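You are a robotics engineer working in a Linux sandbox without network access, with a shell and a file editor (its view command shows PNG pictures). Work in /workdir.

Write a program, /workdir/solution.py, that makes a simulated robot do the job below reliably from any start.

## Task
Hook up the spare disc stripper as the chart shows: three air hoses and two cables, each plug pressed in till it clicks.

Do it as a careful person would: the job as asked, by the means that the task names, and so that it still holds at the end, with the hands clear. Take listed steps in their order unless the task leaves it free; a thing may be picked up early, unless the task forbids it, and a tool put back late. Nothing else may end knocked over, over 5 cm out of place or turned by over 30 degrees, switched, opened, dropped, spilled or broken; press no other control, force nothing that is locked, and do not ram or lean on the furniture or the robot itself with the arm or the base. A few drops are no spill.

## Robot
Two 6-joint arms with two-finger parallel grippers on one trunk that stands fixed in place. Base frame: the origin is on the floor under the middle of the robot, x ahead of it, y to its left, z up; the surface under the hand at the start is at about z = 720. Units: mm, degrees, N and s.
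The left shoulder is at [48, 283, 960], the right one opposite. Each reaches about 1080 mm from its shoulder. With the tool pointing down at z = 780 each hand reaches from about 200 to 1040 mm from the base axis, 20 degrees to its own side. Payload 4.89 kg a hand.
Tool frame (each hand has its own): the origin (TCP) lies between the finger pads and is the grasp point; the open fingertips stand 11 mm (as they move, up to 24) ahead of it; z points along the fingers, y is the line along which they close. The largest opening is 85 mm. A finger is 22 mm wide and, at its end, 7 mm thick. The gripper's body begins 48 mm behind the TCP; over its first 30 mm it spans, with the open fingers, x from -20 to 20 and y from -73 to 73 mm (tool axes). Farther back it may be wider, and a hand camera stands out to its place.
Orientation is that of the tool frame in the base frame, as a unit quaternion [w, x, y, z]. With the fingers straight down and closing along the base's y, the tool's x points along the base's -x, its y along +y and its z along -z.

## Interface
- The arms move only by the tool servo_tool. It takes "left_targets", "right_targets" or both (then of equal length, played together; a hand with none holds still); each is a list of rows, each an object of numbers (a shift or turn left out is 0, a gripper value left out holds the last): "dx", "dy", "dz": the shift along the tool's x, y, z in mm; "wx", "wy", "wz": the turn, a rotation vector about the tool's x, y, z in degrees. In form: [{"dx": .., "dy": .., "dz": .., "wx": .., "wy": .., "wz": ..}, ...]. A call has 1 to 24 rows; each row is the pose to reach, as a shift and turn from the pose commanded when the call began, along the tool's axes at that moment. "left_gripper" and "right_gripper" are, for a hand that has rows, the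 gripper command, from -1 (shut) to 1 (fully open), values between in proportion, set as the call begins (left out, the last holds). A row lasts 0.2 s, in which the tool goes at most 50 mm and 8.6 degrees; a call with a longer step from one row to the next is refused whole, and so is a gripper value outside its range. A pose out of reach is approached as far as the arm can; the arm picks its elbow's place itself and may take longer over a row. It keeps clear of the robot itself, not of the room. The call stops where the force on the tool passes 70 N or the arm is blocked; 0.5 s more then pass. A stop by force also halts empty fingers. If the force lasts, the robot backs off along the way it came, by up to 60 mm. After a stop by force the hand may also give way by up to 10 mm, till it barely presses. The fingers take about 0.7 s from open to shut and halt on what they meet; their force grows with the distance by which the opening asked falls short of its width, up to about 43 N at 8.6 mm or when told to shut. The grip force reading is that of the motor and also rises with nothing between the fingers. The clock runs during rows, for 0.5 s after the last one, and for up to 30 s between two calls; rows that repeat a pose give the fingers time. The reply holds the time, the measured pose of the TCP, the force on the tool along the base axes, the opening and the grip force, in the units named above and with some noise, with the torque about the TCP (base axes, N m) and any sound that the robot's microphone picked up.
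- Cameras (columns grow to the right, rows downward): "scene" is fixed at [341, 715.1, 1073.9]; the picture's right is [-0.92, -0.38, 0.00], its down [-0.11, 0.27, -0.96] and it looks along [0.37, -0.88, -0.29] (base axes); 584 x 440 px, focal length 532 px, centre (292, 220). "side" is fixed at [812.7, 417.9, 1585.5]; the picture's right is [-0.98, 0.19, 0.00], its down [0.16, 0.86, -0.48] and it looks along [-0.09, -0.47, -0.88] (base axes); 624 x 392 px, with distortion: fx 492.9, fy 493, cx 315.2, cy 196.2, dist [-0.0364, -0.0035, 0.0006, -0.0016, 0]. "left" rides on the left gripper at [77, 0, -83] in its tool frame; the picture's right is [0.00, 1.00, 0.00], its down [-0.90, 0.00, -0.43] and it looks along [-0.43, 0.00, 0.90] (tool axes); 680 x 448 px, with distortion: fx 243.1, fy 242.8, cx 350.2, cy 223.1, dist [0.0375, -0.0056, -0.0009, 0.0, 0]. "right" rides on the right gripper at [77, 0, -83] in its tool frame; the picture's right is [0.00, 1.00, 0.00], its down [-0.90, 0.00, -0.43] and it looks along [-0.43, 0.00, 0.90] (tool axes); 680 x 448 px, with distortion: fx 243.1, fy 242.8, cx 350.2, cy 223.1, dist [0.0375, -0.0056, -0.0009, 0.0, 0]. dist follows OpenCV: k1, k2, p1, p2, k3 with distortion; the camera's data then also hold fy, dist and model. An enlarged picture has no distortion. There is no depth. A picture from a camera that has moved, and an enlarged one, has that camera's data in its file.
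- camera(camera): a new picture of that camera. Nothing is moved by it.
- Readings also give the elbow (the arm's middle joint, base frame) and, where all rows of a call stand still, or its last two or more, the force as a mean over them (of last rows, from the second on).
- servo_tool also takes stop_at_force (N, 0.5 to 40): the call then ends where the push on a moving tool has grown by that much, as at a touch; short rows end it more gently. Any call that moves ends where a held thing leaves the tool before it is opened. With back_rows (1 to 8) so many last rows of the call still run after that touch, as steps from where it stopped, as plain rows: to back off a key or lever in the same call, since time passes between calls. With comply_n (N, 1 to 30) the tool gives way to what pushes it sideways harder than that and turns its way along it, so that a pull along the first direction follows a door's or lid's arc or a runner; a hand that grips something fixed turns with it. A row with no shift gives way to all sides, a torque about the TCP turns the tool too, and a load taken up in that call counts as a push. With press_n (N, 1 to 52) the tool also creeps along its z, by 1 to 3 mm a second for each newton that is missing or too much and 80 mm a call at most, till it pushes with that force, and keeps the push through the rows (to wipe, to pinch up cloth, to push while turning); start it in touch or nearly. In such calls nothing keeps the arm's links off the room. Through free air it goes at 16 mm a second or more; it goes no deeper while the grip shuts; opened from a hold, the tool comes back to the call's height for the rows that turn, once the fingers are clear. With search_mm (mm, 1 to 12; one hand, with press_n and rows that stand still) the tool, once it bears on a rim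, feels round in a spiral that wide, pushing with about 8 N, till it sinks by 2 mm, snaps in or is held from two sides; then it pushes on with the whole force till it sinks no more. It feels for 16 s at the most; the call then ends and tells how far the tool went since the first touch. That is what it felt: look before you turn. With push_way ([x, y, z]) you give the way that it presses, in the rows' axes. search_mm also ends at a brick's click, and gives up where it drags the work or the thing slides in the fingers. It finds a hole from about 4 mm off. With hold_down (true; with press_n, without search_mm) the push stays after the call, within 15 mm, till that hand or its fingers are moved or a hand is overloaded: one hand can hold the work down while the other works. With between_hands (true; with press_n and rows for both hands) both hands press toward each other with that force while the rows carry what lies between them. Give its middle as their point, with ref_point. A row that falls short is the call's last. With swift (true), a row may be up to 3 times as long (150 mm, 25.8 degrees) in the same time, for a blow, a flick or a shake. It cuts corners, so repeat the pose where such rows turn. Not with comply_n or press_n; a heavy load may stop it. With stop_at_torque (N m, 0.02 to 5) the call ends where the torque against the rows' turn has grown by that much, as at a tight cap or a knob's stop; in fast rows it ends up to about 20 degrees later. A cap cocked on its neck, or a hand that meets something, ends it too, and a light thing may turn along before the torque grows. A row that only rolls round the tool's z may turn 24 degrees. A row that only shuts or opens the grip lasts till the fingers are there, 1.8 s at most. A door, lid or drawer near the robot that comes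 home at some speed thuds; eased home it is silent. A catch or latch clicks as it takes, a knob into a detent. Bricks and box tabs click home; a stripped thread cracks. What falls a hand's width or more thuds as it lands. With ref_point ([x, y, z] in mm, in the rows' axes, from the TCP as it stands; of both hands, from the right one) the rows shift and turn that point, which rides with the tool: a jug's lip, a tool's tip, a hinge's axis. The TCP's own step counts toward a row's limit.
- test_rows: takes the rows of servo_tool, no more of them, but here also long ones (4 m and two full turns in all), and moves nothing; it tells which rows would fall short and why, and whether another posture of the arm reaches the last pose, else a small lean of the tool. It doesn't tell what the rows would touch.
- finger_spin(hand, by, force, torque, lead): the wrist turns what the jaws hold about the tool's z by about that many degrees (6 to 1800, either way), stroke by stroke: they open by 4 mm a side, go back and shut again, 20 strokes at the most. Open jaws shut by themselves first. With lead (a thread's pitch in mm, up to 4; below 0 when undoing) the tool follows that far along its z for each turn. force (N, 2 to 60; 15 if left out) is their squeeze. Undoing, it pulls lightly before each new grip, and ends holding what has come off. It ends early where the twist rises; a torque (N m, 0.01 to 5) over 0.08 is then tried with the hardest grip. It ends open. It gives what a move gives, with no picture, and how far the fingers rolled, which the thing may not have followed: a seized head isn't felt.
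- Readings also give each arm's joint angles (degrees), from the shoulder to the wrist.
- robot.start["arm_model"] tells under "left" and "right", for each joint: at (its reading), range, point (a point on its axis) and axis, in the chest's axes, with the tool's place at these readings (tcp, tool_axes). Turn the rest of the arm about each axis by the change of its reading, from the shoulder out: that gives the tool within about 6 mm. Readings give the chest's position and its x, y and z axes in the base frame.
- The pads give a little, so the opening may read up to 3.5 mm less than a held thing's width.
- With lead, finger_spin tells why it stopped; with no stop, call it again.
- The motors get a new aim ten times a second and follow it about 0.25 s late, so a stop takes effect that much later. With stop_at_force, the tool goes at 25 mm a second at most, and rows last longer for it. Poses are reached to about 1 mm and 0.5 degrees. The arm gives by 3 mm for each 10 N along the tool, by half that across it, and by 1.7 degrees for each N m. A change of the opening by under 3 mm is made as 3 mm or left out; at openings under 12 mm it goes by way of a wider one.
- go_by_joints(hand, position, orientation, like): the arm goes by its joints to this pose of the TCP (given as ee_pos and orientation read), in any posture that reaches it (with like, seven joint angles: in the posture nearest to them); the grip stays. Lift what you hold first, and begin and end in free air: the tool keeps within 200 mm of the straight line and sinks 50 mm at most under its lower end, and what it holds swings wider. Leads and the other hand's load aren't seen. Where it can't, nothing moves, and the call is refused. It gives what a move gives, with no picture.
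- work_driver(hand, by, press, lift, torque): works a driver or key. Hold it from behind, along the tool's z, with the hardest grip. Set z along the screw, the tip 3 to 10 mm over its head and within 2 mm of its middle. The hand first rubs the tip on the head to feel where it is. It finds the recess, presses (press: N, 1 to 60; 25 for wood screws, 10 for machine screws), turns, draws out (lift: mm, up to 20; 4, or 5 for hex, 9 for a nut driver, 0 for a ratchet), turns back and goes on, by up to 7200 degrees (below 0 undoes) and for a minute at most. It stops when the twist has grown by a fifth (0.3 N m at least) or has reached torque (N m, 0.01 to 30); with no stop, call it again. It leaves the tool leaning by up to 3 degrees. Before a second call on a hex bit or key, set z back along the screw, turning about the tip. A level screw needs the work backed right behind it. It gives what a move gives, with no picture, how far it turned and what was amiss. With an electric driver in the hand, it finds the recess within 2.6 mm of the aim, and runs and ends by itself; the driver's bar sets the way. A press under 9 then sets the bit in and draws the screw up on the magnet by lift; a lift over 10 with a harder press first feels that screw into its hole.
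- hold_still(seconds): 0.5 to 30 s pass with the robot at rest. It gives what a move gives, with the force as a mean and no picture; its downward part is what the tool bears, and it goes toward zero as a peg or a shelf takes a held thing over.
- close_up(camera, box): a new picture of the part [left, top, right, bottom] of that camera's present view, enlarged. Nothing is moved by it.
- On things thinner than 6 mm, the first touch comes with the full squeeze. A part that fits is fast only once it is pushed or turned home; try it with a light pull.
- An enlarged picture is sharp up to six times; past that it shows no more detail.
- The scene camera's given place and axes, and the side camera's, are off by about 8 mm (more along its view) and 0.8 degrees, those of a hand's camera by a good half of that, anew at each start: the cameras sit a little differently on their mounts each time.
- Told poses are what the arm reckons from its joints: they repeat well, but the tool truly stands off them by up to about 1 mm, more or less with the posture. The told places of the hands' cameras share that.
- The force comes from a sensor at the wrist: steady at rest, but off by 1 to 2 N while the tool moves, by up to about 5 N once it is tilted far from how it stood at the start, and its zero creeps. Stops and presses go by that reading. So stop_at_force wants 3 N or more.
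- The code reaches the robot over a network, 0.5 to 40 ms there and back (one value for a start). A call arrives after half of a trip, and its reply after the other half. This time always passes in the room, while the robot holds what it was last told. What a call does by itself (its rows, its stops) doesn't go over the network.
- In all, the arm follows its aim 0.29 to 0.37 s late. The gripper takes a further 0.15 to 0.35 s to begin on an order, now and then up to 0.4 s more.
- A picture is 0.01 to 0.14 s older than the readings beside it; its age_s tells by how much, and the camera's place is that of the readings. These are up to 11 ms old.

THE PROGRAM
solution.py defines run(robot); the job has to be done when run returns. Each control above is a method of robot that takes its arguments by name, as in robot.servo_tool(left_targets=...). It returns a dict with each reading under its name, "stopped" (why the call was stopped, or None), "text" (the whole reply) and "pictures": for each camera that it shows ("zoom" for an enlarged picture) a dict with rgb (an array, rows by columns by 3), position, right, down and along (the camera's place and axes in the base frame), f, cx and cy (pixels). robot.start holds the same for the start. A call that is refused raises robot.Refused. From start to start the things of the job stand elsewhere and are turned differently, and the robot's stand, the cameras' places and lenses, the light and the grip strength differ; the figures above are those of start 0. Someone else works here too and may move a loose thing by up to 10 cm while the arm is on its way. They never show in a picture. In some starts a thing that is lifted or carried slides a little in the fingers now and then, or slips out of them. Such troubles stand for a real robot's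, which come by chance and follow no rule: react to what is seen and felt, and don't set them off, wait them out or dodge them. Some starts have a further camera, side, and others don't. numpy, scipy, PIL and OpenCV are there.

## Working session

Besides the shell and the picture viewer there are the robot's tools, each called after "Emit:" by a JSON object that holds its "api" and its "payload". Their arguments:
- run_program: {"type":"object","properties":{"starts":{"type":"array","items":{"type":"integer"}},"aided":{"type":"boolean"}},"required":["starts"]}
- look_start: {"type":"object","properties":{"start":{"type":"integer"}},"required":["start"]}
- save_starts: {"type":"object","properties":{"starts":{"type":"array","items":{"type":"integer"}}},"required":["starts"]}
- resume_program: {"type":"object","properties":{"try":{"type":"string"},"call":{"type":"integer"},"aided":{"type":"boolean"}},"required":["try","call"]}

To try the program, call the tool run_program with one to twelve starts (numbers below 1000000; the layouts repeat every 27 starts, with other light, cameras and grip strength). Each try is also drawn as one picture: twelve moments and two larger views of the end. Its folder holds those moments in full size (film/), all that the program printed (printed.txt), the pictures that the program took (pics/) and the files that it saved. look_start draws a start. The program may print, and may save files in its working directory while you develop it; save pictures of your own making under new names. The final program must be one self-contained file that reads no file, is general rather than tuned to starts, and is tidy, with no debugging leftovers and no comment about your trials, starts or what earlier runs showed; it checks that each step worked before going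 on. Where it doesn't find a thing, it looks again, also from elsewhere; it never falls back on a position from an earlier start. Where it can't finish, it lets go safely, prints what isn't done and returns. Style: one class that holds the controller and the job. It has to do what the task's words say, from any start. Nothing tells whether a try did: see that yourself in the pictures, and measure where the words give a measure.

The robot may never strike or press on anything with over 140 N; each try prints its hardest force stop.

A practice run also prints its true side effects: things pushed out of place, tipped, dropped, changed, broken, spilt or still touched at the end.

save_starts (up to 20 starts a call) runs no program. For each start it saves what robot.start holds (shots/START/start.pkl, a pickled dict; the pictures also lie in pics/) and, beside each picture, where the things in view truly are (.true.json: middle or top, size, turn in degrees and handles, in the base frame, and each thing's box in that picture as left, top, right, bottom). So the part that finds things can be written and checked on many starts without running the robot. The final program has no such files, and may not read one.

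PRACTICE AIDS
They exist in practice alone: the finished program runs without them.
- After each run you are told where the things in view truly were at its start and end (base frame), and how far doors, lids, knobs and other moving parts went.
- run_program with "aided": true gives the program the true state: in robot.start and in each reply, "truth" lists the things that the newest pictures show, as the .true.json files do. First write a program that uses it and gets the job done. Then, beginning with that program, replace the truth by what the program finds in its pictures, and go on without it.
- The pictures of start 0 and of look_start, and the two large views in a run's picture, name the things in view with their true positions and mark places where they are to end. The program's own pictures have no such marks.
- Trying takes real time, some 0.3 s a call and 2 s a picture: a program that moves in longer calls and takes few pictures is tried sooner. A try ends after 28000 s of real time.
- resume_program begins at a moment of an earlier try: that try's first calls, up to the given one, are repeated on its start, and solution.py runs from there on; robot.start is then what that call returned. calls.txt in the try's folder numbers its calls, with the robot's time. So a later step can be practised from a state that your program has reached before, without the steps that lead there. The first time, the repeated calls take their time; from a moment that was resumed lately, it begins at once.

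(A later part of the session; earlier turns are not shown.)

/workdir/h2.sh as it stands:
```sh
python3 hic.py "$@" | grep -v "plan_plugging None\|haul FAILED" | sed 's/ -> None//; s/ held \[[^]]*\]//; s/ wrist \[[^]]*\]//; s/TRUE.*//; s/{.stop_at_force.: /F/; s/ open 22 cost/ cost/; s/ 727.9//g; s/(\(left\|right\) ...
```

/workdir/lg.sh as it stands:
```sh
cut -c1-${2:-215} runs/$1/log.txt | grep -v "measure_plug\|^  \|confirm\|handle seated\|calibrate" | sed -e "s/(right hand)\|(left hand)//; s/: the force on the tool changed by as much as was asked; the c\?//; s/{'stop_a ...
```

Emit:
{"api": "run_program", "payload": {"starts": [772000,27016,60010,30005,477206,296360,176117,775270,324149,531407,641801,344421], "aided": true}}

```text
start 772000: the program ran to its end; ended at 588 s after 361 calls; force stops 0; side effects: none; picture: runs/073_start772000/film.png
truly, at the start (base frame, mm): blue hose middle [597.0, -113.0, 723.0]; blue hose plug middle [602.0, 57.0, 728.0], turned -1.0 degrees; blue hose plug middle [598.0, -284.0, 728.0], turned -177.0 degrees; red hose middle [807.0, -143.0, 723.0]; red hose plug middle [804.0, 42.0, 728.0], turned -177.0 degrees; red hose plug middle [813.0, -328.0, 728.0], turned 1.0 degrees; green hose middle [824.0, 76.0, 725.0]; green hose plug middle [818.0, 249.0, 728.0], turned 8.0 degrees; green hose plug middle [736.0, 8.0, 750.0], turned 44.0 degrees; grey cable middle [899.0, -21.0, 732.0]; grey cable plug middle [883.0, 171.0, 728.0], turned -163.0 degrees; grey cable plug middle [863.0, -210.0, 728.0], turned -23.0 degrees; yellow cable middle [906.0, -98.0, 723.0]; yellow cable plug middle [908.0, 57.0, 728.0], turned -7.0 degrees; yellow cable plug middle [904.0, -253.0, 728.0], turned -37.0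 degrees
truly, at the end (base frame, mm): blue hose middle [706.0, 177.0, 777.0]; blue hose plug middle [698.0, 124.0, 763.0], turned 2.0 degrees; blue hose plug middle [676.0, 200.0, 757.0], turned 145.0 degrees; red hose middle [735.0, -5.0, 778.0]; red hose plug middle [698.0, 82.0, 763.0], turned -5.0 degrees; red hose plug middle [698.0, -82.0, 765.0], turned 164.0 degrees; green hose middle [726.0, -44.0, 793.0]; green hose plug middle [698.0, 40.0, 763.0], turned 124.0 degrees; green hose plug middle [698.0, -128.0, 765.0], turned 110.0 degrees; grey cable middle [717.0, -107.0, 855.0]; grey cable plug middle [698.0, -4.0, 763.0], turned 16.0 degrees; grey cable plug middle [698.0, -202.0, 761.0], turned -173.0 degrees; yellow cable middle [716.0, -277.0, 859.0]; yellow cable plug middle [698.0, -248.0, 761.0], turned -1.0 degrees; yellow cable plug middle [698.0, -315.0, 790.0], turned -168.0 degrees
All ten plugs are home.

start 27016: the program ran to its end; ended at 878 s after 520 calls; force stops 0; side effects: none; picture: runs/073_start27016/film.png
truly, at the start (base frame, mm): blue hose middle [597.0, -113.0, 723.0]; blue hose plug middle [602.0, 57.0, 728.0], turned -1.0 degrees; blue hose plug middle [598.0, -284.0, 728.0], turned -177.0 degrees; red hose middle [807.0, -143.0, 723.0]; red hose plug middle [804.0, 42.0, 728.0], turned -177.0 degrees; red hose plug middle [813.0, -328.0, 728.0], turned 1.0 degrees; green hose middle [824.0, 76.0, 725.0]; green hose plug middle [818.0, 249.0, 728.0], turned 8.0 degrees; green hose plug middle [736.0, 8.0, 750.0], turned 44.0 degrees; grey cable middle [899.0, -21.0, 732.0]; grey cable plug middle [883.0, 171.0, 728.0], turned -163.0 degrees; grey cable plug middle [863.0, -210.0, 728.0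], turned -23.0 degrees; yellow cable middle [906.0, -98.0, 723.0]; yellow cable plug middle [908.0, 57.0, 728.0], turned -7.0 degrees; yellow cable plug middle [904.0, -253.0, 728.0], turned -37.0 degrees
truly, at the end (base frame, mm): blue hose middle [699.0, 157.0, 774.0]; blue hose plug middle [698.0, 124.0, 763.0], turned 0.0 degrees; blue hose plug middle [676.0, 200.0, 757.0], turned 38.0 degrees; red hose middle [730.0, 18.0, 769.0]; red hose plug middle [698.0, 82.0, 763.0], turned -3.0 degrees; red hose plug middle [698.0, -82.0, 765.0], turned -172.0 degrees; green hose middle [730.0, -46.0, 782.0]; green hose plug middle [698.0, -128.0, 765.0], turned 164.0 degrees; green hose plug middle [698.0, 40.0, 763.0], turned -19.0 degrees; grey cable middle [714.0, -117.0, 853.0]; grey cable plug middle [698.0, -4.0, 763.0], turned -110.0 degrees; grey cable plug middle [698.0, -202.0, 761.0], turned -105.0 degrees; yellow cable middle [695.0, -316.0, 817.0]; yellow cable plug middle [698.0, -315.0, 790.0], turned 15.0 degrees; yellow cable plug middle [698.0, -248.0, 761.0], turned 178.0 degrees
All ten plugs are home.

start 60010: the program ran to its end; ended at 1279 s after 684 calls; force stops 0; side effects: none; picture: runs/073_start60010/film.png
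truly, at the start (base frame, mm): blue hose middle [597.0, -113.0, 723.0]; blue hose plug middle [602.0, 57.0, 728.0], turned -1.0 degrees; blue hose plug middle [599.0, -284.0, 728.0], turned -177.0 degrees; red hose middle [807.0, -143.0, 723.0]; red hose plug middle [803.0, 42.0, 728.0], turned -177.0 degrees; red hose plug middle [813.0, -328.0, 728.0], turned 1.0 degrees; green hose middle [824.0, 76.0, 725.0]; green hose plug middle [817.0, 249.0, 728.0], turned 8.0 degrees; green hose plug middle [736.0, 8.0, 750.0], turned 44.0 degrees; grey cable middle [899.0, -20.0, 732.0]; grey cable plug middle [883.0, 171.0, 728.0], turned -163.0 degrees; grey cable plug middle [863.0, -209.0, 728.0], turned -23.0 degrees; yellow cable middle [906.0, -97.0, 723.0]; yellow cable plug middle [908.0, 58.0, 728.0], turned -7.0 degrees; yellow cable plug middle [904.0, -252.0, 728.0], turned -37.0 degrees
truly, at the end (base frame, mm): blue hose middle [712.0, 155.0, 780.0]; blue hose plug middle [698.0, 124.0, 763.0], turned 12.0 degrees; blue hose plug middle [676.0, 200.0, 757.0], turned 47.0 degrees; red hose middle [736.0, 6.0, 770.0]; red hose plug middle [698.0, 82.0, 763.0], turned -2.0 degrees; red hose plug middle [698.0, -82.0, 765.0], turned -178.0 degrees; green hose middle [738.0, -40.0, 781.0]; green hose plug middle [698.0, 40.0, 763.0], turned 44.0 degrees; green hose plug middle [698.0, -128.0, 765.0], turned 164.0 degrees; grey cable middle [668.0, -131.0, 802.0]; grey cable plug middle [698.0, -4.0, 763.0], turned -45.0 degrees; grey cable plug middle [698.0, -202.0, 761.0], turned 24.0 degrees; yellow cable middle [709.0, -275.0, 861.0]; yellow cable plug middle [698.0, -315.0, 790.0], turned 36.0 degrees; yellow cable plug middle [698.0, -248.0, 761.0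], turned 180.0 degrees
All ten plugs are home.

start 30005: the program ran to its end; ended at 902 s after 510 calls; force stops 0; side effects: none; picture: runs/073_start30005/film.png
truly, at the start (base frame, mm): blue hose middle [595.0, 147.0, 723.0]; blue hose plug middle [600.0, 317.0, 728.0], turned -2.0 degrees; blue hose plug middle [589.0, -22.0, 728.0], turned 178.0 degrees; red hose middle [813.0, -20.0, 723.0]; red hose plug middle [805.0, 165.0, 728.0], turned -177.0 degrees; red hose plug middle [820.0, -205.0, 728.0], turned 1.0 degrees; green hose middle [860.0, 47.0, 723.0]; green hose plug middle [877.0, 231.0, 728.0], turned 175.0 degrees; green hose plug middle [843.0, -137.0, 728.0], turned 176.0 degrees; grey cable middle [889.0, -78.0, 723.0]; grey cable plug middle [900.0, 116.0, 728.0], turned 179.0 degrees; grey cable plug middle [878.0, -273.0, 728.0], turned -178.0 degrees; yellow cable middle [917.0, 54.0, 723.0]; yellow cable plug middle [918.0, 209.0, 728.0], turned -178.0 degrees; yellow cable plug middle [916.0, -101.0, 728.0], turned -10.0 degrees
truly, at the end (base frame, mm): blue hose middle [733.0, 205.0, 782.0]; blue hose plug middle [676.0, 250.0, 757.0], turned 14.0 degrees; blue hose plug middle [698.0, 174.0, 763.0], turned -142.0 degrees; red hose middle [744.0, 43.0, 785.0]; red hose plug middle [698.0, 132.0, 763.0], turned -14.0 degrees; red hose plug middle [698.0, -32.0, 765.0], turned 178.0 degrees; green hose middle [747.0, 3.0, 790.0]; green hose plug middle [698.0, 90.0, 763.0], turned 16.0 degrees; green hose plug middle [698.0, -78.0, 765.0], turned 178.0 degrees; grey cable middle [737.0, -58.0, 842.0]; grey cable plug middle [698.0, 46.0, 763.0], turned 17.0 degrees; grey cable plug middle [698.0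, -152.0, 761.0], turned 178.0 degrees; yellow cable middle [698.0, -223.0, 847.0]; yellow cable plug middle [698.0, -266.0, 790.0], turned -64.0 degrees; yellow cable plug middle [698.0, -198.0, 761.0], turned 104.0 degrees
All ten plugs are home.

start 477206: the program ran to its end; ended at 891 s after 495 calls; force stops 0; side effects: none; picture: runs/073_start477206/film.png
truly, at the start (base frame, mm): blue hose middle [595.0, 147.0, 723.0]; blue hose plug middle [600.0, 317.0, 728.0], turned -2.0 degrees; blue hose plug middle [589.0, -22.0, 728.0], turned 178.0 degrees; red hose middle [813.0, -20.0, 723.0]; red hose plug middle [805.0, 165.0, 728.0], turned -177.0 degrees; red hose plug middle [820.0, -205.0, 728.0], turned 1.0 degrees; green hose middle [860.0, 47.0, 723.0]; green hose plug middle [877.0, 231.0, 728.0], turned 175.0 degrees; green hose plug middle [843.0, -137.0, 728.0], turned 176.0 degrees; grey cable middle [889.0, -78.0, 723.0]; grey cable plug middle [900.0, 116.0, 728.0], turned 179.0 degrees; grey cable plug middle [878.0, -273.0, 728.0], turned -178.0 degrees; yellow cable middle [917.0, 54.0, 723.0]; yellow cable plug middle [918.0, 209.0, 728.0], turned -178.0 degrees; yellow cable plug middle [916.0, -101.0, 728.0], turned -10.0 degrees
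truly, at the end (base frame, mm): blue hose middle [685.0, 183.0, 781.0]; blue hose plug middle [676.0, 250.0, 757.0], turned -22.0 degrees; blue hose plug middle [698.0, 174.0, 763.0], turned -163.0 degrees; red hose middle [745.0, 42.0, 788.0]; red hose plug middle [698.0, 132.0, 763.0], turned -16.0 degrees; red hose plug middle [698.0, -32.0, 765.0], turned -165.0 degrees; green hose middle [744.0, 13.0, 793.0]; green hose plug middle [698.0, 90.0, 763.0], turned 12.0 degrees; green hose plug middle [698.0, -78.0, 765.0], turned 166.0 degrees; grey cable middle [721.0, -52.0, 853.0]; grey cable plug middle [698.0, 46.0, 763.0], turned 15.0 degrees; grey cable plug middle [698.0, -152.0, 761.0], turned -179.0 degrees; yellow cable middle [698.0, -217.0, 860.0]; yellow cable plug middle [698.0, -265.0, 790.0], turned 89.0 degrees; yellow cable plug middle [698.0, -198.0, 761.0], turned -155.0 degrees
All ten plugs are home.

start 296360: the program ran to its end; ended at 787 s after 458 calls; force stops 0; side effects: none; picture: runs/073_start296360/film.png
truly, at the start (base frame, mm): blue hose middle [595.0, 147.0, 723.0]; blue hose plug middle [600.0, 317.0, 728.0], turned -2.0 degrees; blue hose plug middle [589.0, -22.0, 728.0], turned 178.0 degrees; red hose middle [813.0, -20.0, 723.0]; red hose plug middle [805.0, 165.0, 728.0], turned -177.0 degrees; red hose plug middle [820.0, -205.0, 728.0], turned 1.0 degrees; green hose middle [860.0, 47.0, 723.0]; green hose plug middle [877.0, 231.0, 728.0], turned 175.0 degrees; green hose plug middle [843.0, -137.0, 728.0], turned 176.0 degrees; grey cable middle [889.0, -78.0, 723.0]; grey cable plug middle [900.0, 116.0, 728.0], turned 179.0 degrees; grey cable plug middle [878.0, -273.0, 728.0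], turned -178.0 degrees; yellow cable middle [917.0, 54.0, 723.0]; yellow cable plug middle [918.0, 209.0, 728.0], turned -178.0 degrees; yellow cable plug middle [916.0, -101.0, 728.0], turned -10.0 degrees
truly, at the end (base frame, mm): blue hose middle [735.0, 207.0, 785.0]; blue hose plug middle [676.0, 250.0, 757.0], turned 38.0 degrees; blue hose plug middle [698.0, 174.0, 763.0], turned 169.0 degrees; red hose middle [741.0, 37.0, 781.0]; red hose plug middle [698.0, 132.0, 763.0], turned -12.0 degrees; red hose plug middle [698.0, -32.0, 765.0], turned 161.0 degrees; green hose middle [746.0, -4.0, 795.0]; green hose plug middle [698.0, 90.0, 763.0], turned 16.0 degrees; green hose plug middle [697.0, -78.0, 765.0], turned 167.0 degrees; grey cable middle [718.0, -57.0, 855.0]; grey cable plug middle [698.0, 46.0, 763.0], turned 27.0 degrees; grey cable plug middle [698.0, -152.0, 762.0], turned -178.0 degrees; yellow cable middle [720.0, -227.0, 857.0]; yellow cable plug middle [698.0, -198.0, 761.0], turned 15.0 degrees; yellow cable plug middle [698.0, -265.0, 790.0], turned 177.0 degrees
All ten plugs are home.

start 176117: the program ran to its end; ended at 998 s after 547 calls; force stops 0; side effects: none; picture: runs/073_start176117/film.png
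truly, at the start (base frame, mm): blue hose middle [581.0, -20.0, 723.0]; blue hose plug middle [564.0, 149.0, 728.0], turned 5.0 degrees; blue hose plug middle [596.0, -190.0, 728.0], turned -174.0 degrees; red hose middle [786.0, -64.0, 723.0]; red hose plug middle [789.0, 121.0, 728.0], turned 179.0 degrees; red hose plug middle [783.0, -249.0, 728.0], turned -2.0 degrees; green hose middle [830.0, -133.0, 723.0]; green hose plug middle [819.0, 52.0, 728.0], turned -176.0 degrees; green hose plug middle [840.0, -317.0, 728.0], turned -176.0 degrees; grey cable middle [875.0, -43.0, 723.0]; grey cable plug middle [862.0, 152.0, 728.0], turned -175.0 degrees; grey cable plug middle [888.0, -238.0, 728.0], turned -171.0 degrees; yellow cable middle [923.0, 95.0, 723.0]; yellow cable plug middle [924.0, 250.0, 728.0], turned -178.0 degrees; yellow cable plug middle [923.0, -60.0, 728.0], turned -9.0 degrees
truly, at the end (base frame, mm): blue hose middle [726.0, 156.0, 790.0]; blue hose plug middle [676.0, 200.0, 757.0], turned -33.0 degrees; blue hose plug middle [698.0, 124.0, 763.0], turned 135.0 degrees; red hose middle [730.0, 6.0, 772.0]; red hose plug middle [698.0, 82.0, 763.0], turned -17.0 degrees; red hose plug middle [698.0, -82.0, 765.0], turned -117.0 degrees; green hose middle [743.0, -56.0, 788.0]; green hose plug middle [698.0, 40.0, 763.0], turned -1.0 degrees; green hose plug middle [698.0, -128.0, 765.0], turned 160.0 degrees; grey cable middle [710.0, -110.0, 856.0]; grey cable plug middle [698.0, -4.0, 763.0], turned 17.0 degrees; grey cable plug middle [698.0, -202.0, 761.0], turned -178.0 degrees; yellow cable middle [715.0, -275.0, 860.0]; yellow cable plug middle [698.0, -315.0, 790.0], turned 66.0 degrees; yellow cable plug middle [698.0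, -248.0, 762.0], turned 171.0 degrees
All ten plugs are home.

start 775270: the program ran to its end; ended at 1183 s after 656 calls; force stops 0; side effects: none; picture: runs/073_start775270/film.png
truly, at the start (base frame, mm): blue hose middle [571.0, -17.0, 723.0]; blue hose plug middle [553.0, 152.0, 728.0], turned 6.0 degrees; blue hose plug middle [588.0, -186.0, 728.0], turned -174.0 degrees; red hose middle [798.0, -40.0, 723.0]; red hose plug middle [798.0, 145.0, 728.0], turned -1.0 degrees; red hose plug middle [794.0, -225.0, 728.0], turned 177.0 degrees; green hose middle [878.0, 64.0, 723.0]; green hose plug middle [894.0, 247.0, 728.0], turned 177.0 degrees; green hose plug middle [860.0, -119.0, 728.0], turned -1.0 degrees; grey cable middle [852.0, -114.0, 723.0]; grey cable plug middle [858.0, 80.0, 728.0], turned -8.0 degrees; grey cable plug middle [844.0, -309.0, 728.0], turned 178.0 degrees; yellow cable middle [893.0, -63.0, 728.0]; yellow cable plug middle [930.0, 86.0, 728.0], turned 176.0 degrees; yellow cable plug middle [809.0, -188.0, 733.0], turned -53.0 degrees
truly, at the end (base frame, mm): blue hose middle [693.0, 193.0, 786.0]; blue hose plug middle [676.0, 250.0, 757.0], turned -14.0 degrees; blue hose plug middle [698.0, 174.0, 763.0], turned 106.0 degrees; red hose middle [738.0, 32.0, 785.0]; red hose plug middle [698.0, 132.0, 763.0], turned -19.0 degrees; red hose plug middle [698.0, -32.0, 765.0], turned 165.0 degrees; green hose middle [742.0, 2.0, 787.0]; green hose plug middle [698.0, 90.0, 763.0], turned 1.0 degrees; green hose plug middle [698.0, -78.0, 765.0], turned -167.0 degrees; grey cable middle [700.0, -46.0, 858.0]; grey cable plug middle [698.0, 46.0, 763.0], turned -70.0 degrees; grey cable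 plug middle [698.0, -152.0, 761.0], turned -106.0 degrees; yellow cable middle [715.0, -225.0, 860.0]; yellow cable plug middle [698.0, -198.0, 761.0], turned -19.0 degrees; yellow cable plug middle [698.0, -265.0, 790.0], turned -88.0 degrees
All ten plugs are home.

start 324149: the program ran to its end; ended at 755 s after 432 calls; force stops 0; side effects: none; picture: runs/073_start324149/film.png
truly, at the start (base frame, mm): blue hose middle [584.0, 38.0, 723.0]; blue hose plug middle [578.0, 208.0, 728.0], turned 2.0 degrees; blue hose plug middle [591.0, -132.0, 728.0], turned -178.0 degrees; red hose middle [781.0, 8.0, 723.0]; red hose plug middle [780.0, 194.0, 728.0], turned -178.0 degrees; red hose plug middle [779.0, -177.0, 728.0], turned 0.0 degrees; green hose middle [876.0, 23.0, 723.0]; green hose plug middle [847.0, 202.0, 728.0], turned -176.0 degrees; green hose plug middle [961.0, -140.0, 728.0], turned 37.0 degrees; grey cable middle [857.0, -43.0, 726.0]; grey cable plug middle [884.0, 150.0, 728.0], turned 175.0 degrees; grey cable plug middle [839.0, -238.0, 728.0], turned -4.0 degrees; yellow cable middle [916.0, 105.0, 723.0]; yellow cable plug middle [902.0, 259.0, 728.0], turned -172.0 degrees; yellow cable plug middle [931.0, -50.0, 728.0], turned -8.0 degrees
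truly, at the end (base frame, mm): blue hose middle [707.0, 198.0, 785.0]; blue hose plug middle [676.0, 250.0, 757.0], turned 1.0 degrees; blue hose plug middle [698.0, 174.0, 763.0], turned 96.0 degrees; red hose middle [741.0, 39.0, 782.0]; red hose plug middle [698.0, 132.0, 763.0], turned -45.0 degrees; red hose plug middle [698.0, -32.0, 765.0], turned -164.0 degrees; green hose middle [751.0, -2.0, 804.0]; green hose plug middle [698.0, 90.0, 763.0], turned -17.0 degrees; green hose plug middle [698.0, -78.0, 765.0], turned -179.0 degrees; grey cable middle [750.0, -55.0, 818.0]; grey cable plug middle [698.0, 46.0, 763.0], turned -16.0 degrees; grey cable plug middle [698.0, -152.0, 761.0], turned -135.0 degrees; yellow cable middle [713.0, -229.0, 861.0]; yellow cable plug middle [698.0, -198.0, 761.0], turned -62.0 degrees; yellow cable plug middle [698.0, -265.0, 790.0], turned -180.0 degrees
All ten plugs are home.

start 531407: the program ran to its end; ended at 886 s after 479 calls; force stops 0; side effects: none; picture: runs/073_start531407/film.png
truly, at the start (base frame, mm): blue hose middle [575.0, -106.0, 723.0]; blue hose plug middle [589.0, 64.0, 728.0], turned -5.0 degrees; blue hose plug middle [560.0, -275.0, 728.0], turned 175.0 degrees; red hose middle [813.0, -168.0, 723.0]; red hose plug middle [813.0, 17.0, 728.0], turned -180.0 degrees; red hose plug middle [813.0, -353.0, 728.0], turned -1.0 degrees; green hose middle [782.0, 34.0, 723.0]; green hose plug middle [787.0, 219.0, 728.0], turned 179.0 degrees; green hose plug middle [777.0, -151.0, 728.0], turned 179.0 degrees; grey cable middle [938.0, -163.0, 723.0]; grey cable plug middle [966.0, 25.0, 728.0], turned -22.0 degrees; grey cable plug middle [959.0, -355.0, 728.0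], turned -166.0 degrees; yellow cable middle [873.0, -39.0, 723.0]; yellow cable plug middle [880.0, 115.0, 728.0], turned 180.0 degrees; yellow cable plug middle [865.0, -194.0, 728.0], turned -178.0 degrees
truly, at the end (base frame, mm): blue hose middle [704.0, 105.0, 810.0]; blue hose plug middle [676.0, 150.0, 757.0], turned -15.0 degrees; blue hose plug middle [698.0, 74.0, 763.0], turned 165.0 degrees; red hose middle [738.0, -62.0, 771.0]; red hose plug middle [698.0, 32.0, 763.0], turned 1.0 degrees; red hose plug middle [698.0, -132.0, 766.0], turned 178.0 degrees; green hose middle [730.0, -109.0, 788.0]; green hose plug middle [698.0, -10.0, 763.0], turned -165.0 degrees; green hose plug middle [698.0, -178.0, 765.0], turned 131.0 degrees; grey cable middle [720.0, -159.0, 854.0]; grey cable plug middle [698.0, -54.0, 763.0], turned 16.0 degrees; grey cable plug middle [698.0, -252.0, 761.0], turned 168.0 degrees; yellow cable middle [712.0, -329.0, 860.0]; yellow cable plug middle [698.0, -298.0, 761.0], turned -81.0 degrees; yellow cable plug middle [698.0, -365.0, 790.0], turned 180.0 degrees
All ten plugs are home.

start 641801: the program ran to its end; ended at 823 s after 459 calls; force stops 0; side effects: none; picture: runs/073_start641801/film.png
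truly, at the start (base frame, mm): blue hose middle [563.0, -29.0, 723.0]; blue hose plug middle [585.0, 139.0, 728.0], turned -8.0 degrees; blue hose plug middle [541.0, -198.0, 728.0], turned 173.0 degrees; red hose middle [780.0, -127.0, 723.0]; red hose plug middle [787.0, 58.0, 728.0], turned 178.0 degrees; red hose plug middle [773.0, -312.0, 728.0], turned -3.0 degrees; green hose middle [841.0, 25.0, 723.0]; green hose plug middle [827.0, 209.0, 728.0], turned -175.0 degrees; green hose plug middle [855.0, -160.0, 728.0], turned -175.0 degrees; grey cable middle [898.0, -190.0, 723.0]; grey cable plug middle [883.0, 5.0, 728.0], turned -174.0 degrees; grey cable plug middle [913.0, -384.0, 728.0], turned -170.0 degrees; yellow cable middle [912.0, -58.0, 723.0]; yellow cable plug middle [887.0, 95.0, 728.0], turned -169.0 degrees; yellow cable plug middle [937.0, -211.0, 728.0], turned 0.0 degrees
truly, at the end (base frame, mm): blue hose middle [718.0, 104.0, 786.0]; blue hose plug middle [676.0, 150.0, 757.0], turned -15.0 degrees; blue hose plug middle [698.0, 74.0, 763.0], turned 105.0 degrees; red hose middle [735.0, -63.0, 777.0]; red hose plug middle [698.0, 32.0, 763.0], turned -2.0 degrees; red hose plug middle [698.0, -132.0, 765.0], turned 127.0 degrees; green hose middle [739.0, -96.0, 777.0]; green hose plug middle [698.0, -10.0, 763.0], turned 15.0 degrees; green hose plug middle [698.0, -178.0, 765.0], turned -169.0 degrees; grey cable middle [697.0, -167.0, 855.0]; grey cable plug middle [698.0, -54.0, 763.0], turned -16.0 degrees; grey cable plug middle [697.0, -253.0, 761.0], turned -155.0 degrees; yellow cable middle [709.0, -325.0, 861.0]; yellow cable plug middle [698.0, -365.0, 790.0], turned 42.0 degrees; yellow cable plug middle [698.0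, -298.0, 761.0], turned -175.0 degrees
All ten plugs are home.

start 344421: the program ran to its end; ended at 1009 s after 553 calls; force stops 0; side effects: none; picture: runs/073_start344421/film.png
truly, at the start (base frame, mm): blue hose middle [592.0, 68.0, 723.0]; blue hose plug middle [602.0, 238.0, 728.0], turned -4.0 degrees; blue hose plug middle [581.0, -102.0, 728.0], turned 177.0 degrees; red hose middle [791.0, 99.0, 723.0]; red hose plug middle [783.0, 284.0, 728.0], turned -177.0 degrees; red hose plug middle [799.0, -86.0, 728.0], turned -23.0 degrees; green hose middle [826.0, 194.0, 723.0]; green hose plug middle [869.0, 374.0, 728.0], turned 167.0 degrees; green hose plug middle [785.0, 14.0, 728.0], turned -24.0 degrees; grey cable middle [917.0, 30.0, 726.0]; grey cable plug middle [991.0, 209.0, 728.0], turned 155.0 degrees; grey cable plug middle [881.0, -161.0, 728.0], turned -8.0 degrees; yellow cable middle [923.0, 135.0, 724.0]; yellow cable plug middle [902.0, 288.0, 728.0], turned -173.0 degrees; yellow cable plug middle [961.0, -15.0, 728.0], turned 15.0 degrees
truly, at the end (base frame, mm): blue hose middle [692.0, 261.0, 784.0]; blue hose plug middle [698.0, 224.0, 763.0], turned -161.0 degrees; blue hose plug middle [676.0, 300.0, 757.0], turned 165.0 degrees; red hose middle [727.0, 121.0, 773.0]; red hose plug middle [698.0, 182.0, 763.0], turned -1.0 degrees; red hose plug middle [698.0, 18.0, 765.0], turned -179.0 degrees; green hose middle [727.0, 65.0, 800.0]; green hose plug middle [698.0, -28.0, 765.0], turned -15.0 degrees; green hose plug middle [698.0, 140.0, 763.0], turned 94.0 degrees; grey cable middle [721.0, -7.0, 854.0]; grey cable plug middle [698.0, 96.0, 763.0], turned 6.0 degrees; grey cable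 plug middle [698.0, -102.0, 761.0], turned -165.0 degrees; yellow cable middle [684.0, -211.0, 820.0]; yellow cable plug middle [698.0, -215.0, 790.0], turned -74.0 degrees; yellow cable plug middle [698.0, -148.0, 761.0], turned -178.0 degrees
All ten plugs are home.
```

```bash
cd /workdir; : > dev.cfg; grep -c FORCED runs/073*/log.txt | tr '\n' ' '; sh h2.sh 073_start772000 073_start27016 073_start60010
```

```text
runs/073_start176117/log.txt:1 runs/073_start27016/log.txt:0 runs/073_start296360/log.txt:1 runs/073_start30005/log.txt:1 runs/073_start324149/log.txt:1 runs/073_start344421/log.txt:1 runs/073_start477206/log.txt:1 runs/073_start531407/log.txt:1 runs/073_start60010/log.txt:0 runs/073_start641801/log.txt:1 runs/073_start772000/log.txt:0 runs/073_start775270/log.txt:1 == 073_start772000
[28 c24] find_plugs blue 2 ['[601 56] h89' '[ 597 -284] h-87'] 
[28 c24] plan_shifting left [601 56] h89 lean 90 cost 61 
[43 c29] servo left F6} [602 44 750] [-0 -0 1] open 21 row 6 F; the c []
[54 c36] servo left F5} [557 44 752] [0 -0 0] open 15 row 5 F; the c []
[110 c72] find_plugs blue 1 ['[ 598 -140] h-112'] 
[110 c72] plan_shifting left [ 598 -140] h-112 lean -90 cost 119 
[149 c85] servo left F5} [848 183 753] [0 -0 1] open 15 row 5 F; the c []
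[245 c144] servo right {} [696 -220 950] [-0 -0 0] open 27 None ['heard: thud']
[588 c361] END [] real 970
== 073_start27016
[30 c24] find_plugs blue 2 ['[601 56] h89' '[ 597 -284] h-87'] 
[30 c24] plan_shifting left [601 56] h89 lean 90 cost 61 
[115 c72] plan_shifting left [ 583 -124] h-113 lean -90 cost 103 
[166 c93] find_plugs blue 1 ['[847 182 731] h17 e14'] 
[166 c93] plan_shifting left [847 182 731] h17 e14 lean 105 cost 62 
[195 c106] servo left F5} [764 353 753] [-2 0 -0] open 15 row 4 F; the c []
[342 c196] plan_drawing left [864 303] h61 lean 90 cost 6 aim [897 429 728. ] 
[380 c219] plan_drawing left [852 405] h67 lean 90 cost 5 aim [897 429 728. ] 
[424 c250] find_plugs green 2 ['[739 54 736] h-113 e-3'] 
[621 c363] plan_plugging left [896 -1] h-73 -> IN lean 45 cost 102 
[631 c366] pick False open 22 
[643 c375] plan_plugging left [876 74] h-68 -> IN lean 45 cost 121 
[653 c378] pick False open 21 
[669 c391] plan_plugging left [848 153] h-62 -> IN lean 45 cost 163 
[678 c394] pick False open 22 
[694 c409] plan_plugging left [809 234] h-56 -> IN lean 45 cost 131 
[703 c412] pick False open 22 
[719 c432] find_plugs yellow 2 ['[763 308] h-50'] 
[810 c479] insert False off [0 0 2] 
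[821 c484] sweep ((-22 0) (28 0)) 
[833 c491] insert False off [-0 -0 3] 
[845 c496] sweep ((16 0) (-45 0)) 
[878 c520] END [] real 1294
== 073_start60010
[30 c25] find_plugs blue 2 ['[602 56] h89' '[ 599 -284] h-87'] 
[30 c25] plan_shifting left [602 56] h89 lean 90 cost 66 
[119 c74] plan_shifting left [ 590 -132] h-112 lean -105 cost 103 
[273 c152] find_plugs red 1 ['[ 802 -138] h-72'] 
[273 c152] plan_shifting right [ 802 -138] h-72 lean 105 cost 20 
[359 c210] find_plugs green 2 ['[883 250] h65'] 
[359 c210] plan_drawing left [883 250] h65 lean 90 cost 7 aim [897 429 728] 
[378 c221] servo left F8} [871 281 789] [0 0 0] open 14 row 5 F; the c []
[404 c239] plan_drawing left [888 260] h45 lean 90 cost 6 aim [897 429 728] 
[545 c316] find_plugs grey 2 ['[908 177] h93' '[ 892 -212] h-100'] 
[545 c316] plan_shifting left [908 177] h93 lean 90 cost 23 
[594 c346] plan_plugging left [ 791 -122] h-115 -> OUT lean 45 cost 14 
[604 c349] pick False open 22 
[614 c358] find_plugs grey 2 ['[890 257] h74' '[ 775 -116] h-105'] 
[614 c358] plan_shifting left [890 257] h74 lean 90 cost 117 
[715 c411] servo left F6} [852 54 754] [1 -0 0] open 22 row 6 F; the c []
[703 c406] plan_plugging left [860 73] h66 -> COIL lean 45 cost 61 
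[717 c412] pick False open 22 
[729 c420] find_plugs grey 1 ['[860 73] h66'] 
[729 c420] plan_shifting left [860 73] h66 lean 90 cost 161 
[741 c425] servo left F6} [856 62 760] [-0 1 2] open 22 row 5 F; the c []
[742 c426] pick False open 22 
[754 c434] find_plugs grey 1 ['[860 73] h66'] 
[754 c434] plan_shifting None 
[767 c439] servo right {} [682 -202 814] [-4 -2 2] open 15 None ['heard: pop']
[770 c439] unplug ('OUT') True 
[839 c455] inspect {} ['A' 'AIR' 'B' 'OPEN' 'P' 'SHUT'] 
[892 c488] find_plugs grey 1 ['[ 798 -221] h-159'] 
[892 c488] plan_shifting right [ 798 -221] h-159 lean 90 cost 23 
[932 c508] find_plugs grey 1 ['[ 796 -211] h-170'] 
[932 c508] plan_shifting right [ 796 -211] h-170 lean 90 cost 92 
[974 c527] find_plugs grey 1 ['[ 787 -265] h-150'] 
[974 c527] plan_shifting right [ 787 -265] h-150 lean 90 cost 84 
[1015 c546] find_plugs grey 1 ['[ 788 -255] h-156'] 
[1015 c546] plan_shifting right [ 788 -255] h-156 lean 90 cost 155 
[1169 c628] plan_shifting right [ 841. -146 730] h101 e-14 lean -90 cost 57 
[1280 c684] END [] real 1907
```

```bash
cd /workdir && sh lg.sh 073_start60010 170 | awk -F'[ c]' '{print}' | sed -n '/^\[839/,/^\[1169/p' | grep -v "resting_pose None" | uniq | cut -c1-170 | head -70; ls runs/073_start60010/v4[89]*.png runs/073_start60010/v5[0-4]*.png | sed 's/.*\///' | tr '\n' ' '
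```

```text
[839 c455] inspect {} ['A' 'AIR' 'B' 'OPEN' 'P' 'SHUT'] 
[839 c455] reseat ({},) 
[842 c461] find_plugs grey 2 ['[ 830.7 -308.5 727.9] h-132 e0' '[941.8 33.4 727.9] h54 e0'] TRUE [([941 33 728] 145 90) ([830 -308 728] -43 90
[842 c461] plan_plugging right [941.8 33.4 727.9] h54 e0 -> COIL held [ 3.7 0. 26.9] lean 53 wrist [0 0 1] open 22 cost 7 
[858 c468] grip 17 reads 16.7 force 0 
[861 c470] pick True open 15.2 
[861 c471] look_in_hand [ 4.3 -0.3 26.8] lean 53 open 15.2 base [941.5 33.9 772.9] tilt 90 TRUE [([942 33 772] 144 90) ([829 -308 728] -50 9
[870 c474] look_in_hand [ 4.7 -0.5 27. ] lean 53.4 open 15.2 base [697.5 -3.7 795.3] tilt 0.7 TRUE [([697 -4 795] -45 1) ([797 -223 728] -58 90)
[878 c479] servo right {} [678.7 -3.3 782.9] [-3.1 -1 18.2] open 15.2 None ['heard: snap']
[881 c480] insert True off [-0.3 0.6 -0.7] 
[892 c488] find_plugs grey 1 ['[ 798.3 -221.4 727.9] h-159 e0'] TRUE [([698 -4 763] -45 0) ([797 -221 728] -69 90)] 
[892 c488] plan_plugging None 
[892 c488] resting_pose [ 862.2 -161.9 746.9] cost 125 
[892 c488] resting_pose [ 862.2 -161.9 748.9] cost 125 
[892 c488] plan_shifting right [ 798.3 -221.4 727.9] h-159 e0 -> None held [11.6 0. 17.5] lean 90 wrist [0 0 1] open 22 cost 23 
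[908 c495] grip 17 reads 16.7 force 0 
[911 c497] pick True open 14.7 
[911 c498] look_in_hand [11.7 -0.8 17.4] lean 89.7 open 14.7 base [ 798.5 -222.8 772.8] tilt 90 TRUE [([698 -4 763] -45 0) ([798 -223 773] -69,
[911 c498] resting_pose [ 861.5 -162.3 746.7] cost 125 
[928 c503] lay_down done 
[932 c508] find_plugs grey 1 ['[ 796.6 -211.4 727.9] h-170 e0'] TRUE [([698 -4 763] -45 0) ([796 -211 728] -80 90)] 
[932 c508] plan_plugging None 
[932 c508] resting_pose [ 840.7 -232.1 746.9] cost 272 
[932 c508] resting_pose [821.5 180.1 747.6] cost 1246 
[932 c508] resting_pose [830.9 184.3 751.1] cost 713 
[932 c508] plan_shifting right [ 796.6 -211.4 727.9] h-170 e0 -> None held [11.6 0. 17.5] lean 90 wrist [0 0 1] open 22 cost 92 
[951 c515] grip 17 reads 16.5 force 0 
[954 c517] pick True open 14.7 
[954 c518] look_in_hand [12. -1. 17.8] lean 89.2 open 14.7 base [ 796.1 -212.5 773. ] tilt 89.4 TRUE [([698 -4 763] -45 0) ([795 -212 773] -80,
[954 c518] resting_pose [ 839.5 -232. 747. ] cost 272 
[970 c523] lay_down done 
[974 c527] find_plugs grey 1 ['[ 787.7 -265.2 727.9] h-150 e0'] TRUE [([698 -4 763] -45 0) ([787 -265 728] -60 90)] 
[974 c527] plan_plugging None 
[974 c527] resting_pose [ 862.2 -173.9 746.9] cost 431 
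[974 c527] plan_shifting right [ 787.7 -265.2 727.9] h-150 e0 -> None held [11.6 0. 17.5] lean 90 wrist [0 0 1] open 22 cost 84 
[991 c534] grip 17 reads 16.7 force 0.1 
[994 c536] pick True open 15.2 
[994 c537] look_in_hand [10.9 -0.5 17.6] lean 89.7 open 15.2 base [ 787.8 -265.7 772.4] tilt 89.6 TRUE [([698 -4 763] -45 0) ([787 -266 772] -60,
[994 c537] resting_pose [ 862.3 -174.8 746.9] cost 431 
[1011 c542] lay_down done 
[1015 c546] find_plugs grey 1 ['[ 788.3 -255.1 727.9] h-156 e0'] TRUE [([698 -4 763] -45 0) ([788 -255 728] -66 90)] 
[1015 c546] plan_plugging None 
[1015 c546] resting_pose [ 862.2 -173.9 746.9] cost 588 
[1015 c546] plan_shifting right [ 788.3 -255.1 727.9] h-156 e0 -> None held [11.6 0. 17.5] lean 90 wrist [0 0 1] open 22 cost 155 
[1032 c553] grip 17 reads 17.2 force 0.1 
[1036 c555] pick True open 14.7 
[1036 c556] look_in_hand [11.8 -0.9 17.5] lean 89.4 open 14.7 base [ 788.9 -256. 773.2] tilt 89.7 TRUE [([698 -4 763] -45 0) ([788 -256 773] -66
[1036 c556] resting_pose [ 861.4 -174.2 746.7] cost 588 
[1052 c561] lay_down done 
[1056 c565] find_plugs grey 1 ['[ 781.8 -251.1 730.9] h25 e-15'] TRUE [([698 -4 763] -45 0) ([781 -251 729] -109 75)] 
[1056 c565] plan_plugging right [ 781.8 -251.1 730.9] h25 e-15 -> OUT held [ 1.7 0. 27.5] lean 45 wrist [0.24 0.11 0.97] open 22 cost 38 
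[1076 c573] grip 17 reads 16.7 force 0.1 
[1080 c575] pick True open 15.6 
[1080 c576] look_in_hand [ 2. -0.5 28.3] lean 46.5 open 15.6 base [ 791.9 -244.8 772.8] tilt 76.3 TRUE [([698 -4 763] -45 0) ([792 -246 772] -92
[1089 c579] look_in_hand [ 2.6 -0.9 28. ] lean 46 open 15.6 base [ 697.3 -202.3 792.3] tilt 0.6 TRUE [([698 -4 763] -45 0) ([697 -202 792] 24 
[1097 c584] servo right {} [679.5 -201.7 782.2] [-4.2 -0.9 17.5] open 15.6 None ['heard: snap']
[1100 c585] insert True off [-0.3 -0.2 -0.9] 
[1117 c601] find_plugs yellow 2 ['[863.1 240. 727.9] h-80 e0' '[804.8 547. 727.9] h103 e0'] TRUE [([805 545 728] -166 90) ([863 240 728] 10 90
[1117 c601] plan_plugging left [863.1 240. 727.9] h-80 e0 -> IN held [ 1.7 0. 27.5] lean 45 wrist [0 0 1] open 22 cost 169 
[1134 c608] grip 17 reads 16.7 force 0 
[1137 c610] pick True open 15.6 
[1137 c611] look_in_hand [ 3.5 -0.8 26.3] lean 45.2 open 15.6 base [863.8 238.4 774.8] tilt 90.5 TRUE [([807 540 728] -76 90) ([863 240 772] -148,
[1147 c614] look_in_hand [ 1.4 -0.5 26.4] lean 45.3 open 15.6 base [ 700.2 -248.1 795.1] tilt 0.2 TRUE [([823 -145 735] -151 55) ([699 -248 794] 18
[1155 c619] servo left {} [680.5 -247.8 781.5] [3.1 -1.8 13.9] open 15.6 None ['heard: snap']
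[1159 c620] insert True off [ 0.1 -0.3 0.1] 
[1169 c628] find_plugs yellow 1 ['[ 841. -146.4 730.3] h101 e-14'] TRUE [([840 -146 730] -165 75) ([698 -248 761] 180 0)] 
v485.png v486.png v487.png v488.png v491.png v494.png v498.png v505.png v506.png v507.png v508.png v511.png v514.png v518.png v525.png v526.png v527.png v530.png v533.png v537.png v544.png v545.png v546.png v549.png 
```

```bash
cd /workdir/runs/073_start60010 && python3 - <<'E'
import cv2,numpy as np
ims=[cv2.resize(cv2.imread(f'v{n}.png')[0:260,220:680],None,fx=1.7,fy=1.7,interpolation=cv2.INTER_CUBIC) for n in (486,506,526,545)]
cv2.imwrite('/workdir/tmp/m.png',np.vstack([np.hstack(ims[:2]),np.hstack(ims[2:])]))
E
grep -A22 "^499 servo\|^500 servo" texts.txt | grep "^[0-9]\|right_ee_pos\|right_wrist\|right_orient" | cut -c1-200
```

```text
499 servo_tool {'right_targets': (20, [-69.0, 32.7, 31.0, 0.7, 0.1, -113.7]), 'stop_at_force': 8} 
right_ee_pos: [861.1, -162.1, 759.3]
right_orientation: [0.0, 0.923, -0.386, 0.003]
right_wrist_force: [-0.2, -0.5, 0.8]
500 servo_tool {'right_targets': (5, [0.4, -0.1, 12.6, -0.1, 0.0, -0.3]), 'stop_at_force': 5} 
right_ee_pos: [862.4, -162.7, 747.3]
right_orientation: [0.001, 0.924, -0.382, 0.002]
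right_wrist_force: [-0.4, -0.2, 0.7]
501 servo_tool {'right_targets': (3, [0]), 'right_gripper': -0.3647058823529412} 
```

View /workdir/tmp/m.png

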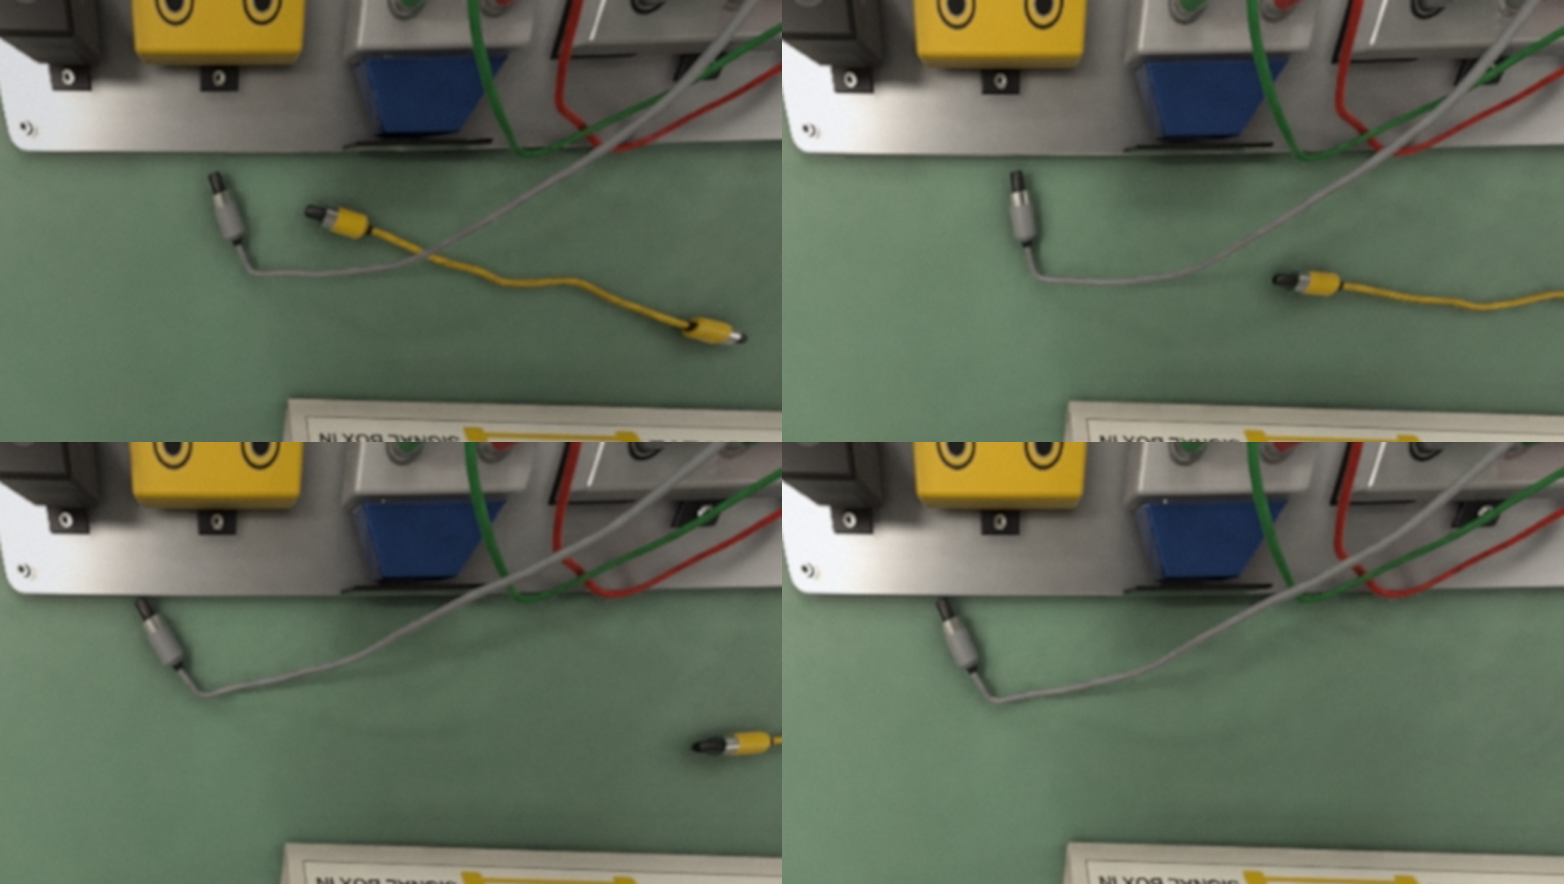

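```bash
cd /workdir && for s in 30005 477206 296360 176117 775270 324149 531407 641801 344421; do echo "$s: $(grep -A14 FORCED runs/073_start$s/log.txt | grep -c 'haul FAILED') | $(sed -n '/lay_out done/,$p' runs/073_start$s/log.txt | grep -m1 'find_plugs' | sed 's/TRUE.*//; s/\.[0-9]//g') | $(for k in 'plan_shifting [lr]' 'plan_drawing [lr]' 'plan_tugging [lr]' 'pick False' 'insert False' 'unplug' 'lay_out'; do grep -c "$k" runs/073_start$s/log.txt; done | tr '\n' ' ')"; done; sh h2.sh 073_start775270 | cut -c1-100
```

```text
30005: 0 | [112 c51] find_plugs blue 2 ['[827  63.  727] h103 e0', '[ 798 -273  727] h-113 e0']  | 1 0 0 3 5 0 1 
477206: 0 | [111 c51] find_plugs blue 2 ['[ 784 -283  727] h-154 e0', '[843.  -62 727] h45 e0']  | 3 0 0 1 5 0 1 
296360: 0 | [117 c57] find_plugs blue 2 ['[ 861.  -288  727] h-64 e0', '[868  46 727] h82 e-0']  | 1 0 0 1 3 1 1 
176117: 0 | [115 c52] find_plugs blue 2 ['[824 235 727] h111 e0', '[860 -97 727] h-80 e0']  | 4 0 0 1 4 1 2 
775270: 0 | [121 c61] find_plugs blue 2 ['[818 261 727] h119 e0', '[849  28 732] h-42 e13']  | 9 0 0 4 0 1 2 
324149: 0 | [121 c61] find_plugs blue 2 ['[823 262 727] h106 e-0', '[884 -18.  729] h-42 e6']  | 3 0 1 2 0 0 1 
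531407: 0 | [115 c52] find_plugs blue 2 ['[822 126 727] h106 e0', '[ 817 -195  727] h-75 e0']  | 3 2 4 4 0 0 1 
641801: 0 | [115 c51] find_plugs blue 2 ['[876 155 727] h78 e0', '[ 815 -166  727] h-86 e0']  | 2 1 0 0 0 0 1 
344421: 0 | [113 c52] find_plugs blue 2 ['[ 858 -227  728] h-74 e-9', '[1100 -223  727] h24 e0']  | 3 2 1 6 0 0 1 
== 073_start775270
[462 c272] servo right {} [836 92 790] [0 0 -2] open 0 row 5 : the held thing left the tool []
[444 c263] plan_plugging right [831 112] h103 -> COIL lean 45 cost 2 
[463 c272] pick False open 0 
[487 c287] servo left F6} [873 84 750] [0 0 1] open 21 row 6 F; the c []
[524 c307] servo right F6} [867 79 759] [0 0 -1] open 22 row 5 F; the []
[511 c302] plan_plugging right [872 100] h77 -> COIL lean 45 cost 117 
[525 c308] pick False open 22 
[536 c316] find_plugs grey 1 ['[872 99] h76'] 
[536 c316] plan_shifting left [872 99] h76 lean 90 cost 242 
[548 c321] servo left F6} [870 88 759] [0 -0 0] open 22 row 4 F; the c []
[550 c322] pick False open 22 
[560 c330] find_plugs grey 1 ['[872 99] h76'] 
[560 c330] plan_shifting None 
[574 c335] servo right {} [680 -152 814] [-0 0 -0] open 15 None ['heard: pop']
[576 c335] unplug ('OUT') True 
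[644 c351] inspect {} ['A' 'AIR' 'B' 'OPEN' 'P' 'SHUT'] 
[651 c365] plan_plugging right [ 914 -164] h102 -> COIL lean 45 cost 12 
[660 c368] pick False open 22 
[717 c405] find_plugs grey 1 ['[ 787 -142] h-164'] 
[717 c405] plan_shifting right [ 787 -142] h-164 lean 90 cost 15 
[752 c425] find_plugs grey 1 ['[ 844. -189.] h-128'] 
[752 c425] plan_shifting right [ 844. -189.] h-128 lean 90 cost 49 
[789 c445] find_plugs grey 1 ['[ 879 -163] h-119'] 
[789 c445] plan_shifting right [ 879 -163] h-119 lean 90 cost 78 
[827 c464] find_plugs grey 1 ['[ 834. -205] h-127'] 
[827 c464] plan_shifting right [ 834. -205] h-127 lean 90 cost 114 
[866 c484] find_plugs grey 1 ['[ 867. -179] h-122'] 
[866 c484] plan_shifting right [ 867. -179] h-122 lean 90 cost 145 
[905 c504] find_plugs grey 1 ['[ 855 -185] h-127'] 
[905 c504] plan_shifting right [ 855 -185] h-127 lean 90 cost 257 
[945 c524] find_plugs grey 1 ['[ 853 -189] h-126'] 
[945 c524] plan_shifting right [ 853 -189] h-126 lean 90 cost 289 
[1082 c601] plan_shifting right [ 852 -153 741] h61 e-90 lean -60 cost 72 
[1183 c656] END [] real 1827
```

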